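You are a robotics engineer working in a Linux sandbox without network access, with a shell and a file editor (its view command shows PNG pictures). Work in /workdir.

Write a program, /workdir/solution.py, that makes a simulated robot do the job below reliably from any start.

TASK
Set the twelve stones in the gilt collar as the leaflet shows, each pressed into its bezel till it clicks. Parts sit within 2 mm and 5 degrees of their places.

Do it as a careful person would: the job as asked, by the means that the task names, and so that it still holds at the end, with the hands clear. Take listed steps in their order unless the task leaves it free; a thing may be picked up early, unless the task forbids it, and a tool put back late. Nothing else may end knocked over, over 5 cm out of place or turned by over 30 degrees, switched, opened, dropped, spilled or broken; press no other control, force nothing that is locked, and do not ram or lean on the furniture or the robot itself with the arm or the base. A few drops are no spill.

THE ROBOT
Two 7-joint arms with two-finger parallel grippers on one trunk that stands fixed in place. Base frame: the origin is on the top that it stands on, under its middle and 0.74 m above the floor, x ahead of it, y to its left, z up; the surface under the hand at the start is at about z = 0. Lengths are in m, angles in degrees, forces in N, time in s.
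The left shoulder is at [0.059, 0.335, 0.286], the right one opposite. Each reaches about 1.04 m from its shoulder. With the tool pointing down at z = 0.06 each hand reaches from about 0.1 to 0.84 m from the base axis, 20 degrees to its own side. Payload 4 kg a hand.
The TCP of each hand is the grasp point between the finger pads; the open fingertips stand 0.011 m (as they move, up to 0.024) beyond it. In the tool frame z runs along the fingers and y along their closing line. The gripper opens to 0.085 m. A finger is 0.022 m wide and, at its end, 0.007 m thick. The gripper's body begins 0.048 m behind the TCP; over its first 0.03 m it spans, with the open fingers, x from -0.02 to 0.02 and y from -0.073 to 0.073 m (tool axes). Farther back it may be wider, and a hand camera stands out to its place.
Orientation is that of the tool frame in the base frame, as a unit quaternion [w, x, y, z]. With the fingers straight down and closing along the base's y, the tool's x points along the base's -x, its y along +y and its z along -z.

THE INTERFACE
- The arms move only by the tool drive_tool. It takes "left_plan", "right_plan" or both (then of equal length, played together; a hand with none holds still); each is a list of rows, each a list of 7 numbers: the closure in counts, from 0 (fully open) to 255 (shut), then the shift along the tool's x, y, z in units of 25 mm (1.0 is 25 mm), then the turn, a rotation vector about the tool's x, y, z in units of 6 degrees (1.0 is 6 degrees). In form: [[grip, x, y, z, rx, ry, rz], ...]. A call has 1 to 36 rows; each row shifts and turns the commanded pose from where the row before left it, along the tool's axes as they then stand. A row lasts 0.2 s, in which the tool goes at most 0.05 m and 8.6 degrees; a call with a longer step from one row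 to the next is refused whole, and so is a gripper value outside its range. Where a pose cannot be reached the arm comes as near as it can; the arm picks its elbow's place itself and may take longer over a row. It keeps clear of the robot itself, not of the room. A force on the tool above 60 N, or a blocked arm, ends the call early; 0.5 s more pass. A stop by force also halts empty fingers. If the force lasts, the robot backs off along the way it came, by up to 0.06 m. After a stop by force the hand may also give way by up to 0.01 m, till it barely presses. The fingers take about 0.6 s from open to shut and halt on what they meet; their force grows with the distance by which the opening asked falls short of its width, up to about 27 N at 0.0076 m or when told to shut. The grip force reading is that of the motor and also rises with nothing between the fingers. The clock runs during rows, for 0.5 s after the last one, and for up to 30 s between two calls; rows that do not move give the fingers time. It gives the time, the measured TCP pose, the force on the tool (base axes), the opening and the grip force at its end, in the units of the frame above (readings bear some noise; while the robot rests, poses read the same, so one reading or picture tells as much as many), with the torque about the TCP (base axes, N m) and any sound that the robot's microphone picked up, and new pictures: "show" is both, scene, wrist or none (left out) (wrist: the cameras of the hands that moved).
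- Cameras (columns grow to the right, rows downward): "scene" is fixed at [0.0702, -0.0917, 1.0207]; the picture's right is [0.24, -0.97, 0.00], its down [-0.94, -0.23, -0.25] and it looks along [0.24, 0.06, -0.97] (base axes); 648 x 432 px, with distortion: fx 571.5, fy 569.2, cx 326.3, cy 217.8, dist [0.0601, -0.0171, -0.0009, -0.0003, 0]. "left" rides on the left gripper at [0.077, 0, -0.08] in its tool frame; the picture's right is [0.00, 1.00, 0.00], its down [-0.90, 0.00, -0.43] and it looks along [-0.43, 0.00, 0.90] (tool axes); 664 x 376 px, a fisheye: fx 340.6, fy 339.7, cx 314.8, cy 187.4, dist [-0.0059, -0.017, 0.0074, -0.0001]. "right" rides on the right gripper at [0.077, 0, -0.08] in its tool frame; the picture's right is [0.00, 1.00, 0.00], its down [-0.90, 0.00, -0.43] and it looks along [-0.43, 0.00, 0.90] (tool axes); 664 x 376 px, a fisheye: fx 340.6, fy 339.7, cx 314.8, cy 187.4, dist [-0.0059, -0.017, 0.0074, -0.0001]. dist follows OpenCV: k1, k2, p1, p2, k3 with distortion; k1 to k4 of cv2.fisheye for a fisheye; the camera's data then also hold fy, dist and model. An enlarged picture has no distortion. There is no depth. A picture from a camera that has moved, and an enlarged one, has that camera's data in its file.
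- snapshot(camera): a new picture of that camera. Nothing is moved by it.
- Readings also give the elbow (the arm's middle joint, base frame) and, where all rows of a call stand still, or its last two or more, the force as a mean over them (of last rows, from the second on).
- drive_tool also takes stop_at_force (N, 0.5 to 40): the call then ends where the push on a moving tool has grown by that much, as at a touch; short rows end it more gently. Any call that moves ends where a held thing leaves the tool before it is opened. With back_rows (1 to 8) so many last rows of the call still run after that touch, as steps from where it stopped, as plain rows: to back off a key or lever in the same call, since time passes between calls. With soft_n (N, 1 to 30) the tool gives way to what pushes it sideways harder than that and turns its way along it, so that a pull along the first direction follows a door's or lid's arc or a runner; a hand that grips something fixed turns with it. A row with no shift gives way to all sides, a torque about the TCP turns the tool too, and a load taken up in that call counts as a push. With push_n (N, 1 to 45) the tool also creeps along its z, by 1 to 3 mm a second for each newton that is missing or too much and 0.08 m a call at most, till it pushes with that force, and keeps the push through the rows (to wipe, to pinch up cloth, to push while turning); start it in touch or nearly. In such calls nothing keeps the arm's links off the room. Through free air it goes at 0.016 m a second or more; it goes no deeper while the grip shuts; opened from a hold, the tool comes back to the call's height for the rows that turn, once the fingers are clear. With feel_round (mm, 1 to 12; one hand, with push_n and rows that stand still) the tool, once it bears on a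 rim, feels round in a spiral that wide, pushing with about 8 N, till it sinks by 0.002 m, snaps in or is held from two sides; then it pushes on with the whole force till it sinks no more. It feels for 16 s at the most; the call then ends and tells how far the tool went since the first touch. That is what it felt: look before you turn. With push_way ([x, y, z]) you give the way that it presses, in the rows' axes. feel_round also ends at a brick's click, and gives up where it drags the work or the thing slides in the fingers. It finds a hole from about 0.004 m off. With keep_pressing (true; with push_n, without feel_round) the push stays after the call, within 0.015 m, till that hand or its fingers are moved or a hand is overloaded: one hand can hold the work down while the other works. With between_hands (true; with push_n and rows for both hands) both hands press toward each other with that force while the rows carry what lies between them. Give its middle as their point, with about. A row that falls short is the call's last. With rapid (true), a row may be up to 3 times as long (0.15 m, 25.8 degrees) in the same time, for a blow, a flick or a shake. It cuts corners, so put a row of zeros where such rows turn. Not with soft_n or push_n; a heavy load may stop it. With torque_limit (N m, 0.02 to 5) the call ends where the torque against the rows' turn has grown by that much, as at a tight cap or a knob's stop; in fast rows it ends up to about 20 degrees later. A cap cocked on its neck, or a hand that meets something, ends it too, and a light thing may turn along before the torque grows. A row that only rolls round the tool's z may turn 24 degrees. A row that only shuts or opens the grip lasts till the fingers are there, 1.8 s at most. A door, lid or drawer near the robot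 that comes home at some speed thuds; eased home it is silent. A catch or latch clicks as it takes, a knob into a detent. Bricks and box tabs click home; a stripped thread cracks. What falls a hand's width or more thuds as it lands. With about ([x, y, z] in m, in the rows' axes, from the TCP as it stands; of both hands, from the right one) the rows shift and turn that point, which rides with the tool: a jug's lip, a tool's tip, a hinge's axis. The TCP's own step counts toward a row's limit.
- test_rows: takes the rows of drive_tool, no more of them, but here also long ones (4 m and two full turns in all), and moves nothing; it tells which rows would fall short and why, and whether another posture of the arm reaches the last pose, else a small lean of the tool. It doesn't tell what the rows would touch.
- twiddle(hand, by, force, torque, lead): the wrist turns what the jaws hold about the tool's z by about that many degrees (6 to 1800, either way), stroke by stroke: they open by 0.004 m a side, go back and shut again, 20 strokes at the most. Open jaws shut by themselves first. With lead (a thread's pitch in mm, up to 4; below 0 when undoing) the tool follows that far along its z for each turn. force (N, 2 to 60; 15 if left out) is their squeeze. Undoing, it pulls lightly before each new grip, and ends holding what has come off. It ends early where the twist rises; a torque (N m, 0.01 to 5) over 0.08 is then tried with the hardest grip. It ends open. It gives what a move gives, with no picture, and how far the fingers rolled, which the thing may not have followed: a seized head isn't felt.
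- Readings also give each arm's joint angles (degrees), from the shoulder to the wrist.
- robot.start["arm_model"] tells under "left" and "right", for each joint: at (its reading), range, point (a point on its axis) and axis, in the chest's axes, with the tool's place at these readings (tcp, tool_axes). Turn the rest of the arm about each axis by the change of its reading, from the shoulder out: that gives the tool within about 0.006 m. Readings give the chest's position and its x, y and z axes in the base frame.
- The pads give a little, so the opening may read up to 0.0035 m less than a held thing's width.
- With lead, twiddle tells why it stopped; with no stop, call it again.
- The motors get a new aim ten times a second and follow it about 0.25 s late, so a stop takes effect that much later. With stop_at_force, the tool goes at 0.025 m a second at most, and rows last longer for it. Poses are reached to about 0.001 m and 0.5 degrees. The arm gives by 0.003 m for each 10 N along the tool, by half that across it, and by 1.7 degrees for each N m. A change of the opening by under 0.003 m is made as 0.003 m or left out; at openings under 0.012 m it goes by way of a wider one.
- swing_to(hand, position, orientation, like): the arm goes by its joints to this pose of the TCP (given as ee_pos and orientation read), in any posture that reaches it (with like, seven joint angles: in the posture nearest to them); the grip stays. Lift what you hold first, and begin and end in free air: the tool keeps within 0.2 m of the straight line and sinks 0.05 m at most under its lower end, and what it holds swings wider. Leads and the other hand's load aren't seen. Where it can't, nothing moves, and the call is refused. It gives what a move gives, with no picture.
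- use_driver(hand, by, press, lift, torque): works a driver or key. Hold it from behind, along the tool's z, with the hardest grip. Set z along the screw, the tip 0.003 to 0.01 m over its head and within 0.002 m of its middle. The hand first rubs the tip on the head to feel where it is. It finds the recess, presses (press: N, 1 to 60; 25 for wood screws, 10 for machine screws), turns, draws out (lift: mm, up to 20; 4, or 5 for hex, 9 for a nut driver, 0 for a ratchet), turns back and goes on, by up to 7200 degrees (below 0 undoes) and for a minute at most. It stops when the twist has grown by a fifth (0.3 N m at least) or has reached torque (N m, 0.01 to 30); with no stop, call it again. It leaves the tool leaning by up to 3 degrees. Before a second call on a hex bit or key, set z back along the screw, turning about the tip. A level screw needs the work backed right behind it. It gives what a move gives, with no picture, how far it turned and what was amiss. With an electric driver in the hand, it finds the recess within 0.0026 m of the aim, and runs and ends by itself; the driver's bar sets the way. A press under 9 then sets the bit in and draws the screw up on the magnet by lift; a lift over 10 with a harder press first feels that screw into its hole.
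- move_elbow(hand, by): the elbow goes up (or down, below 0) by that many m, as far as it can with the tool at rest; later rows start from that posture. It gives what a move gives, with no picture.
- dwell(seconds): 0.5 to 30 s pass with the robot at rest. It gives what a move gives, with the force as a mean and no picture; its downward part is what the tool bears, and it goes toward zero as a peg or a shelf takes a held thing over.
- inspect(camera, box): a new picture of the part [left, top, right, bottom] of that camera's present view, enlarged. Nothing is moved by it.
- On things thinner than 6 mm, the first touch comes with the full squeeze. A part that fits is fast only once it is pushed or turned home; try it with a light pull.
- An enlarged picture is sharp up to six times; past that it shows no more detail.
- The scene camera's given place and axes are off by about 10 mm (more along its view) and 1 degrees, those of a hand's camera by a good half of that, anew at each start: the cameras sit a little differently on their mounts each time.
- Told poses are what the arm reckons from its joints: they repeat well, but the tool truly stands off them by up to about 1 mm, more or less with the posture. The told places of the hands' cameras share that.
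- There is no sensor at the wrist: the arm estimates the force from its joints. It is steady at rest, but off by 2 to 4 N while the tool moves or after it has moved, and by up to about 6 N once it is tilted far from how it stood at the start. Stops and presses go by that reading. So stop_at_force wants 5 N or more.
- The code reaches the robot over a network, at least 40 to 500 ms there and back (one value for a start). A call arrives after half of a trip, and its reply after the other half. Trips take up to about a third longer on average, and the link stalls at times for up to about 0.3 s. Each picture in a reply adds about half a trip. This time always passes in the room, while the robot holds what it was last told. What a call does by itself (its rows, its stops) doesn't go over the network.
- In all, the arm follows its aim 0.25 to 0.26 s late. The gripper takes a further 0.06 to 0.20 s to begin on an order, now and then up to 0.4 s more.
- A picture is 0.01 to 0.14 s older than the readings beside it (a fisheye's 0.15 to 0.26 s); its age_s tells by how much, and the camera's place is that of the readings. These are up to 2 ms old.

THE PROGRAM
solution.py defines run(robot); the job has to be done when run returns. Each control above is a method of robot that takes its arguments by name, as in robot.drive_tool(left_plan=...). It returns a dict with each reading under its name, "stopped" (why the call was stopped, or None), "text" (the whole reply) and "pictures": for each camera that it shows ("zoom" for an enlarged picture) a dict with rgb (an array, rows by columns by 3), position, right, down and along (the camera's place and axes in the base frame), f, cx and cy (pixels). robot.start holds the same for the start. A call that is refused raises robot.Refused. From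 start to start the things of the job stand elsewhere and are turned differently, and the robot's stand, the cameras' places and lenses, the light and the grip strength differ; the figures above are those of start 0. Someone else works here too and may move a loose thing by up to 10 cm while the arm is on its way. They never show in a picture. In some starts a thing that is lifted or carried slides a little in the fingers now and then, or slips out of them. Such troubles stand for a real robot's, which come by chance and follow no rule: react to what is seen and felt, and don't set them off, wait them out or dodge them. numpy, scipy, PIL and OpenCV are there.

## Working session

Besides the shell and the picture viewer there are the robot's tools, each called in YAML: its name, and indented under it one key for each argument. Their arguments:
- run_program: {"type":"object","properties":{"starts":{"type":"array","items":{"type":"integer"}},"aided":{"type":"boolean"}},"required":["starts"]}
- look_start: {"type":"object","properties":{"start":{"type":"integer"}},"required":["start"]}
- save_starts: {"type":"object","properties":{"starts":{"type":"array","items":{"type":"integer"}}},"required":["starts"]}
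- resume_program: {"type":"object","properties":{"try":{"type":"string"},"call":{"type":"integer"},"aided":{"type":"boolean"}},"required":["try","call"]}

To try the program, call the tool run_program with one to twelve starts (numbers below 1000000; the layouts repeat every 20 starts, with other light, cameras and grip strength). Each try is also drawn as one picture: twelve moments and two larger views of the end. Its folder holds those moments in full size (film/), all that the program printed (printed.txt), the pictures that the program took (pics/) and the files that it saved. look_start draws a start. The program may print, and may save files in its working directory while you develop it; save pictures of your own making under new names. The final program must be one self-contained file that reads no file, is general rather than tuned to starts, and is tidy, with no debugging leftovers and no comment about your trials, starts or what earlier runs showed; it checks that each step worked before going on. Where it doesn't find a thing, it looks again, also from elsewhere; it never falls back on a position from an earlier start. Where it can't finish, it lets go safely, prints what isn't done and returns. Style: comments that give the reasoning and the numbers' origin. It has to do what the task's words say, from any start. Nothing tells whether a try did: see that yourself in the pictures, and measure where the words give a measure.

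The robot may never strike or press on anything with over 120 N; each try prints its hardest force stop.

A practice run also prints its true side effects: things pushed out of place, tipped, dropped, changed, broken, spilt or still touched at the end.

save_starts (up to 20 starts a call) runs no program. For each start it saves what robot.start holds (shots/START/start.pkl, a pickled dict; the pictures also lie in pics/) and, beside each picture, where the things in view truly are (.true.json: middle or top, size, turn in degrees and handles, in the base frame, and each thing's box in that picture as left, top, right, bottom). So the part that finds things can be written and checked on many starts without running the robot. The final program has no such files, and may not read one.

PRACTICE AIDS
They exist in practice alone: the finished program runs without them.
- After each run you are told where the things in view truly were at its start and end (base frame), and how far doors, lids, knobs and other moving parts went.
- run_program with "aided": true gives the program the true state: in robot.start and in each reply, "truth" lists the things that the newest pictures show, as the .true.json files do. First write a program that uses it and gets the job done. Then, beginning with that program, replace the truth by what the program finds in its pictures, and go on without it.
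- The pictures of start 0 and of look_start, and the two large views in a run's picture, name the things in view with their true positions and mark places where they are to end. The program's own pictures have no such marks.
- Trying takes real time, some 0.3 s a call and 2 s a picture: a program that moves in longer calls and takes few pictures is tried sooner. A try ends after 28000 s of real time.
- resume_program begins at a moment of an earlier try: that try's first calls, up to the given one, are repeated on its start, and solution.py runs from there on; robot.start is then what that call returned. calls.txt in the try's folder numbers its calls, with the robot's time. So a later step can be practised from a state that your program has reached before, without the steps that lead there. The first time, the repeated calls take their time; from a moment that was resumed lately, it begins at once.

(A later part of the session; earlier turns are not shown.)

View /workdir/tmp/b.png

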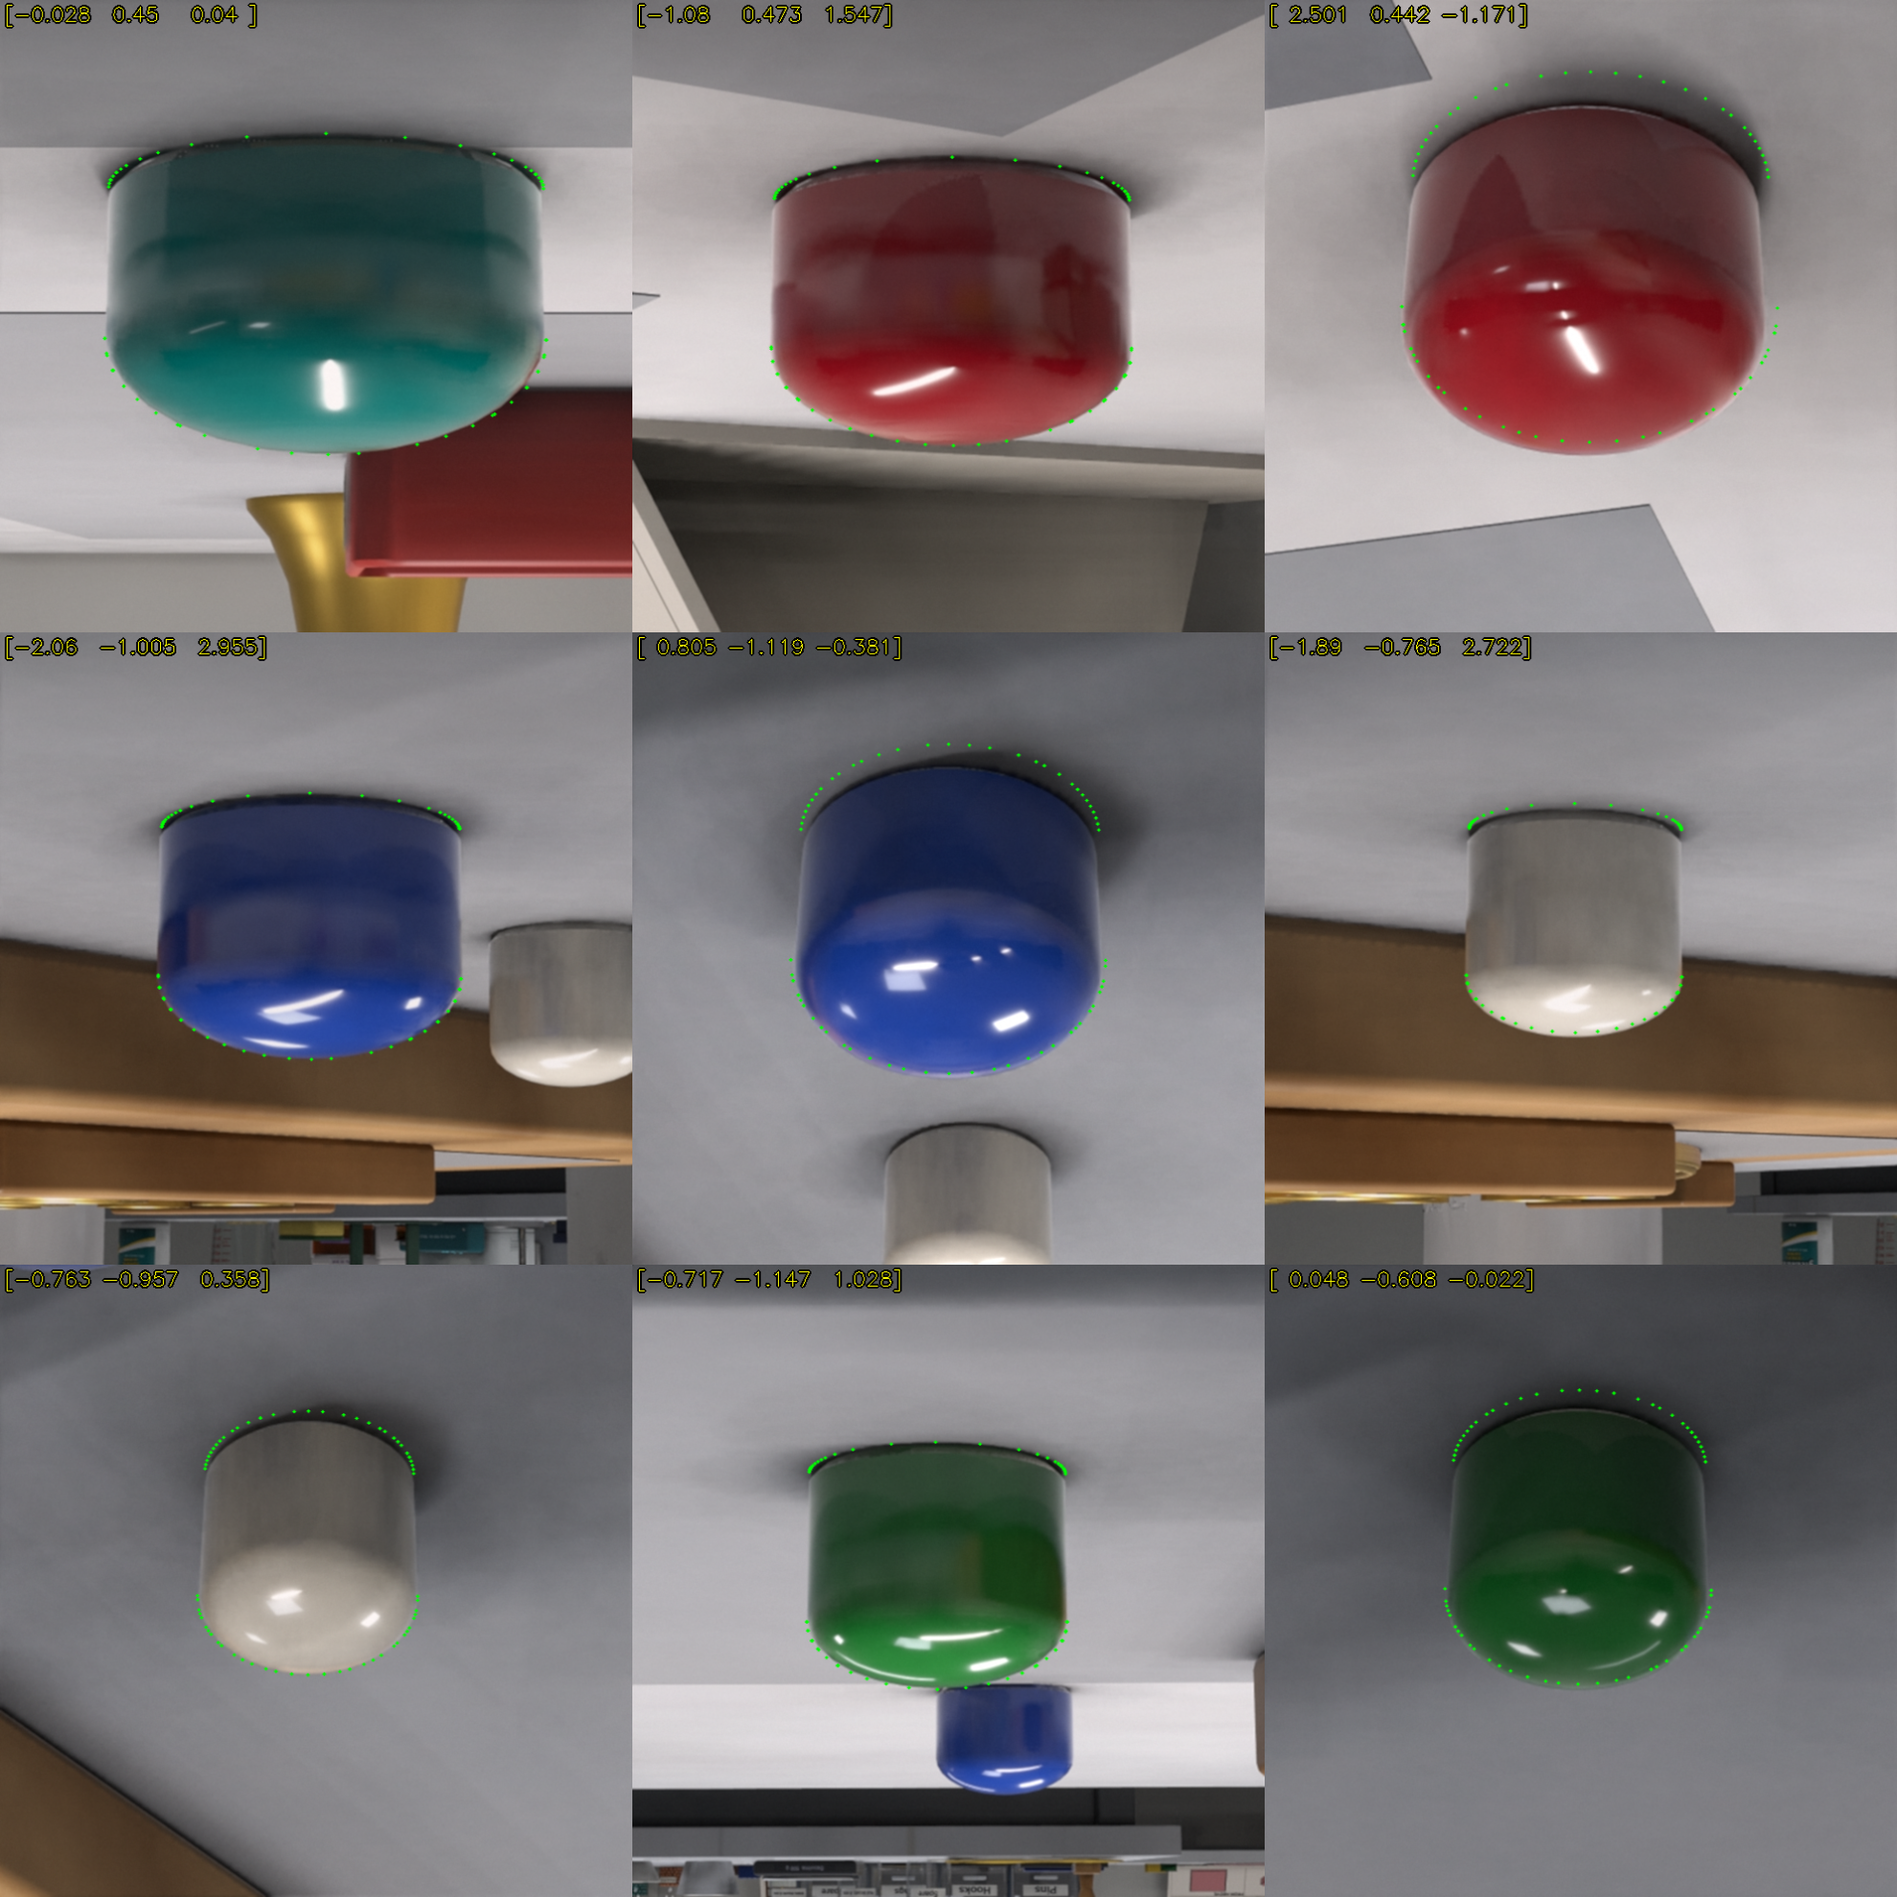

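```bash
cd /workdir && wc -l src/*.py dev/*.py && cat src/p1_head.py src/p2_view.py
```

```text
   133 src/p1_head.py
   193 src/p2_view.py
    73 src/p3_stone.py
   418 src/p4_arm.py
   416 src/p5_job.py
    10 dev/aid.py
    40 dev/base.py
     5 dev/build.py
    24 dev/cam.py
    20 dev/e1.py
    32 dev/e2.py
    33 dev/e3.py
    25 dev/e4.py
    53 dev/hook.py
    23 dev/lg.py
    62 dev/mock.py
  1233 dev/sol.py
     7 dev/truth.py
    17 dev/x1.py
  2817 total
"""Set the twelve stones in the gilt collar, in the order of the leaflet.

The program finds the jig, calibrates each hand's camera on it, finds the leaflet (an obstacle)
and the stones, and then takes one stone after the other: look, grip, carry low, look at stone
and bezel in one picture, lower to a touch, press till the click is heard.

A pose is [x, y, z, yaw, pitch] of the TCP (m, degrees). At yaw and pitch 0 the fingers point
down and the camera is on the robot's side; pitch leans the hand about its closing line.
The jig's frame has its origin under the collar's middle, u toward the leaflet, v to the left.
"""
from collections import namedtuple

import cv2
import numpy as np
from scipy.ndimage import gaussian_filter, map_coordinates
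from scipy.optimize import least_squares
from scipy.spatial.transform import Rotation

MM = 0.001
UP = np.array([0.0, 0.0, 1.0])

# Sizes of the parts, measured in calibrated close-ups and by touch. A stone is a cylinder with a
# dome; hue is that of its colour on the usual wheel of 360 degrees.
Kind = namedtuple('Kind', 'name radius height hue')
TEAL = Kind('teal', 15.0 * MM, 18.0 * MM, 178)
RED = Kind('red', 12.5 * MM, 17.0 * MM, 356)
BLUE = Kind('blue', 10.5 * MM, 16.0 * MM, 226)
GREEN = Kind('green', 9.0 * MM, 15.0 * MM, 128)
WHITE = Kind('white', 7.5 * MM, 14.3 * MM, None)
KINDS = (TEAL, RED, BLUE, GREEN, WHITE)
STONE_WALL = 10.5 * MM

# The bezels in the order of the leaflet's steps, with their places (u, v in mm) on the collar.
Bezel = namedtuple('Bezel', 'kind u v')
BEZELS = [Bezel(kind, u * MM, v * MM) for kind, u, v in (
    (TEAL, -55.0, 0.0), (RED, -47.5, -35.3), (RED, -47.5, 35.3),
    (BLUE, -28.9, -60.65), (BLUE, -28.9, 60.65), (GREEN, -4.9, -75.3), (GREEN, -4.9, 75.3),
    (WHITE, -61.75, -73.1), (WHITE, -84.2, -39.9), (WHITE, -92.9, 0.0), (WHITE, -84.2, 39.9),
    (WHITE, -61.75, 73.1))]
FLOOR, RIM = 18.6 * MM, 21.9 * MM         # heights of a bezel's floor and rim over the table
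MOUTH, THROAT = 1.2 * MM, 0.27 * MM       # its radius at rim and floor, less the stone's
BOARD = np.array([125.0, 133.5, 15.5]) * MM   # the jig's board: half sizes, and its top
FELT = np.array([107.9, 106.5]) * MM          # half sizes of the dark felt on it
DISC_U, DISC_RADIUS, JIG_TOP = 32 * MM, 62 * MM, 24 * MM   # the wooden neck; stops are as high

# The leaflet leans back by 30 degrees. Its printed stones: kind, mm to the left, mm up.
LEAFLET_HALF_WIDTH, LEAFLET_HEIGHT, LEAFLET_LEAN = 0.21, 0.265, 30.0
LEAFLET_MARKS = ((TEAL, 16, 226), (RED, -85, 226), (BLUE, -185, 226), (TEAL, 51, 176),
                 (GREEN, 117, 110), (TEAL, 156, 35), (TEAL, 54, 35), (TEAL, -48, 46),
                 (TEAL, -152, 36), (RED, -33, 50), (RED, -63, 47), (RED, -136, 39),
                 (RED, -167, 39), (RED, 171, 39), (RED, 140, 35))

# The hand, from the robot's description.
FULL_OPENING = 0.0852
CAMERA = np.array([0.077, 0.0, -0.08])
CAMERA_ALONG = np.array([-0.43, 0.0, 0.903])

# The fingertips stay this far over a stone's foot: they then hold 5 mm of its wall, and still
# clear the rim by 2 mm when the stone is home.
TIP_HEIGHT = 5.5 * MM
# A carried stone's foot passes 9 mm over the tallest set stone, and has not far to fall.
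CARRY_HEIGHT = 46 * MM


class Trouble(Exception):
    """A step did not work; the message says what was seen."""


class Frame:
    """A place and a turn (degrees) on the table."""

    def __init__(self, x, y, yaw):
        self.values = np.array([x, y, yaw])
        self.origin, self.yaw = np.array([x, y, 0.0]), yaw
        self.axes = Rotation.from_euler('z', yaw, degrees=True).as_matrix()

    def to_base(self, points):
        return np.asarray(points) @ self.axes.T + self.origin

    def from_base(self, points):
        return (np.asarray(points) - self.origin) @ self.axes


def norm(vectors):
    return np.linalg.norm(vectors, axis=-1)


def unit(vectors):
    return vectors / np.maximum(norm(vectors), 1e-12)[..., None]


def wrap(degrees):
    return (degrees + 180.0) % 360.0 - 180.0


def ramp(values, low, high):
    return np.clip((values - low) / (high - low), 0.0, 1.0)


def grid(*axes):
    """All combinations of the given values, one in each row."""
    return np.stack(np.meshgrid(*axes, indexing='ij'), -1).reshape(-1, len(axes)).astype(float)


def circle(count):
    angle = np.linspace(0, 2 * np.pi, count, endpoint=False)
    return np.stack([np.cos(angle), np.sin(angle), 0 * angle], -1)


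def tool_axes(poses):
    """The tool's axes, as columns, for a pose or an array of poses."""
    yaw, pitch = np.radians(poses[..., 3]), np.radians(poses[..., 4])
    y = np.stack([-np.sin(yaw), np.cos(yaw), 0 * yaw], -1)
    z = -np.stack([np.cos(yaw) * np.sin(pitch), np.sin(yaw) * np.sin(pitch), np.cos(pitch)], -1)
    return np.stack([np.cross(y, z), y, z], -1)


def poses_for(places, turns, point):
    """Poses with these turns [yaw, pitch] that bring a point of the tool frame to the places."""
    poses = np.column_stack([np.zeros((len(turns), 3)), turns])
    poses[:, :3] = places - (tool_axes(poses) @ np.asarray(point)[..., None])[..., 0]
    return poses


def raised(poses, by):
    return poses + np.multiply.outer(by, [0, 0, 1, 0, 0])


def tip_reach(opening):
    """How far the fingertips stand beyond the TCP: they swing on links 57 mm long."""
    return np.sqrt(0.0571 ** 2 - (opening / 2 - 0.005) ** 2) - 0.0328


# ------------------------------------------------------------------------------------ seeing

class View:
    """A picture and its camera. mount corrects the told place and axes, in the camera's axes."""

    def __init__(self, picture, mount=np.zeros(6)):
        self.picture = picture
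        self.rgb = picture['rgb']
        told = np.array([picture['right'], picture['down'], picture['along']]).T
        self.origin = np.array(picture['position']) + told @ mount[:3]
        self.axes = told @ Rotation.from_rotvec(mount[3:]).as_matrix()

    def project(self, points):
        picture = self.picture
        x, y, z = np.moveaxis((points - self.origin) @ self.axes, -1, 0)
        if picture.get('model') == 'fisheye':
            aside = np.hypot(x, y) + 1e-12
            angle = np.minimum(np.arctan2(aside, z), 1.5)
            scale = angle * np.polyval([*picture['dist'][::-1], 1], angle ** 2) / aside
            x, y = x * scale, y * scale
        else:
            x, y = (np.clip(w / np.maximum(z, 1e-6), -3, 3) for w in (x, y))
            if 'dist' in picture:
                k1, k2, p1, p2, k3 = picture['dist']
                r2 = np.minimum(x * x + y * y, 1.0)
                scale = np.polyval([k3, k2, k1, 1], r2)
                x, y = (x * scale + 2 * p1 * x * y + p2 * (r2 + 2 * x * x),
                        y * scale + 2 * p2 * x * y + p1 * (r2 + 2 * y * y))
        return np.stack([picture['f'] * x + picture['cx'],
                         picture.get('fy', picture['f']) * y + picture['cy']], -1)

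    def shows(self, points, border=2):
        pixels = self.project(points)
        size = np.array(self.rgb.shape[1::-1])
        return ((pixels >= border) & (pixels < size - 1 - border)).all(-1)

    def pixels_per_mm(self, point):
        return self.picture['f'] * MM / norm(point - self.origin)


def sample(image, pixels):
    """The image's values at a 2-D array of pixel positions; 0 outside the image."""
    pixels = pixels.astype(np.float32)
    return cv2.remap(image, pixels[..., 0], pixels[..., 1], cv2.INTER_LINEAR)


def table_map(frame, half, step, height):
    """Points of a level square round the frame's origin, as rows along u by columns along v."""
    along = np.arange(-round(half / step), round(half / step) + 1) * step
    return frame.to_base(grid(along, along, [height])).reshape(len(along), len(along), 3)


def balanced(rgb):
    """Colours with the cast taken out: table, mat and paper, the least colourful, are grey."""
    image = rgb.astype(np.float32) + 4
    some = image[::4, ::4].reshape(-1, 3)
    tint = some / some.mean(1, keepdims=True)
    grey = (np.ptp(tint, axis=1) < 0.3) & (some.mean(1) > 60)
    return image / np.median(tint[grey], axis=0) if grey.mean() > 0.03 else image


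def colour_maps(rgb):
    """For each coloured kind of stone, how much each pixel has its colour (0 to 1)."""
    hue, saturation, value = cv2.split(cv2.cvtColor(balanced(rgb), cv2.COLOR_RGB2HSV))
    vivid = ramp(saturation, 0.22, 0.42) * ramp(value * saturation, 8, 20)
    return {kind: (vivid * ramp(abs(wrap(hue - kind.hue)), *((20, 12) if kind is RED else (28, 18)))
                   ).astype(np.float32) for kind in KINDS if kind is not WHITE}


def find_jig(view, guess, reach, turns):
    """Match a plan of the jig, warm wood and dark felt, within reach of the guess and at these
    turns from it. Returns the jig's frame and a score: 2 is a perfect match, 0 is none."""
    step, half = 2.5 * MM, 0.2
    points = table_map(guess, reach + half, step, BOARD[2])
    image = balanced(view.rgb)
    wood = ramp((image[..., 0] - image[..., 2]) / (image[..., 0] + image[..., 2]), 0.1, 0.22)
    light = image.mean(-1)
    dark = ramp(light / np.percentile(light, 70), 0.62, 0.42) * (1 - wood)
    maps = [sample(m.astype(np.float32), view.project(points)) for m in (wood, dark)]
    best = (guess, -1.0)
    for turn in turns:
        u, v, _ = np.moveaxis(table_map(Frame(0, 0, -turn), half, step, 0), -1, 0)
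        on_board = np.maximum(abs(u) - BOARD[0], abs(v) - BOARD[1])
        around = (on_board > 0.004) & (on_board < 0.025)
        inner = (abs(u) < FELT[0]) & (abs(v) < FELT[1])
        disc = np.hypot(u - DISC_U, v) < DISC_RADIUS + 0.006
        plate = (np.hypot((u + 0.02) / 0.086, v / 0.104) < 1) & (u < 0.022)
        felt, timber = inner & ~disc & ~plate, ((on_board < 0) & ~inner) | disc
        score = 0
        for seen, plus, minus in zip(maps, (timber, felt), (felt | around, timber | plate)):
            weights = (plus / plus.sum() - minus / minus.sum()).astype(np.float32)
            score = score + cv2.matchTemplate(seen, weights, cv2.TM_CCORR)
        row, column = np.unravel_index(score.argmax(), score.shape)
        if score[row, column] > best[1]:
            x, y, _ = points[row + len(u) // 2, column + len(u) // 2]
            best = (Frame(x, y, wrap(guess.yaw + turn)), float(score[row, column]))
    return best


def felt_outline():
    """Points on the felt's edge where stops and collar leave it bare, and the way out of it."""
    points, outward = [], []
    for side in (1, -1):
        for v in np.r_[-100:-39:5, 40:101:5] * MM:
            points.append([side * FELT[0], v, BOARD[2]])
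            outward.append([side, 0, 0])
        for u in np.r_[-100:-64:5, 35:101:5] * MM:
            points.append([u, side * FELT[1], BOARD[2]])
            outward.append([0, side, 0])
    return np.array(points), np.array(outward, float)


def edge_normals(view, points, brighter):
    """Pixels of points on level edges, and the unit vectors across them to the brighter side."""
    pixels = view.project(points)
    along = unit(view.project(points + np.cross(UP, brighter) * MM) - pixels)
    across = view.project(points + brighter * MM) - pixels
    return pixels, unit(across - along * (across * along).sum(-1, keepdims=True))


def find_edges(view, points, brighter, reach):
    """Look across each edge point for the steepest rise in brightness within reach. Returns
    which points have one, its pixel, and the way across."""
    light = gaussian_filter(np.log(view.rgb[..., :2].mean(-1) + 20), 0.9)
    pixels, across = edge_normals(view, points, brighter)
    span = reach / MM * view.pixels_per_mm(points.mean(0)) + 1
    offsets = np.arange(-span, span, 0.2)
    line = pixels[:, None] + across[:, None] * offsets[:, None]
    profile = map_coordinates(light, [line[..., 1], line[..., 0]], order=1, cval=np.nan)
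    rise = np.nan_to_num(profile[:, 6:] - profile[:, :-6], nan=-1)
    at = rise.argmax(1)
    found = (rise.max(1) > 0.05) & (rise.min(1) > -1) & (at > 0) & (at < rise.shape[1] - 1)
    return found, (pixels + across * offsets[at + 3, None])[found], across[found]


def measure_felt(picture, mount, guess):
    """The felt's edge in one picture, as find_edges gives it. The camera's place may still be a
    centimetre off, so the outline is free to shift and tilt till it lies on the edges."""
    view = View(picture, mount)
    jig, score = find_jig(view, guess, 0.05, np.arange(-6, 6.1, 1.5))
    if score < 0.9:
        return None
    outline, outward = felt_outline()

    def placed(move):
        return jig.to_base(Rotation.from_rotvec(move[3:]).apply(outline) + move[:3])

    def misfit(move):
        off = ((view.project(placed(move)[found]) - pixels) * across).sum(1)
        return np.r_[off, move[:3] / 0.02, move[3:] / 0.03]

    move = np.zeros(6)
    for reach in (7 * MM, 3 * MM, 1.2 * MM):
        found, pixels, across = find_edges(view, placed(move), outward @ jig.axes.T, reach)
        move = least_squares(misfit, move, loss='soft_l1', f_scale=0.5, x_scale=0.01).x
    return (found, pixels, across) if found.mean() > 0.45 else None


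def fit_mount(sights, jig):
    """The camera's mount and the jig's frame that explain the felt's edges in all the sights
    (picture, edges), and the typical misfit in pixels."""
    outline, _ = felt_outline()

    def misfit(values):
        points = Frame(*values[6:]).to_base(outline)
        off = [((View(picture, values[:6]).project(points[found]) - pixels) * across).sum(1)
               for picture, (found, pixels, across) in sights]
        # The mount is known to about 6 mm and 0.6 degrees; this holds what the sights leave free.
        return np.concatenate(off + [values[:3] / 0.003, values[3:6] / 0.005])

    fit = least_squares(misfit, np.r_[np.zeros(6), jig.values], loss='soft_l1',
                        x_scale=[0.01] * 8 + [1.0])
    return fit.x[:6], Frame(*fit.x[6:]), float(np.median(abs(fit.fun)))


def find_leaflet(view, jig):
    """Try the places behind the jig for the one where the leaflet's printed stones fall on their
    colours. Returns the frame of the middle of its foot, and the share of marks that agree."""
    blur = 2.5 * view.pixels_per_mm(jig.to_base([0.2, 0, 0.05]))
    maps = {kind: gaussian_filter(m, blur) for kind, m in colour_maps(view.rgb).items()}
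    best = (None, -1.0)
    places = jig.to_base(grid(np.arange(0.12, 0.24, 0.0015), np.arange(-0.16, 0.16, 0.002), [0]))
    lean = np.tan(np.radians(LEAFLET_LEAN))
    for yaw in jig.yaw + np.arange(-10, 10.1, 0.5):
        score = 0
        for kind, left, up in LEAFLET_MARKS:
            mark = Frame(0, 0, yaw).to_base(np.array([up * lean, left, up]) * MM)
            score = score + sample(maps[kind], view.project(places + mark)[None])[0]
        if score.max() / len(LEAFLET_MARKS) > best[1]:
            best = (Frame(*places[score.argmax(), :2], yaw), score.max() / len(LEAFLET_MARKS))
    return best
```

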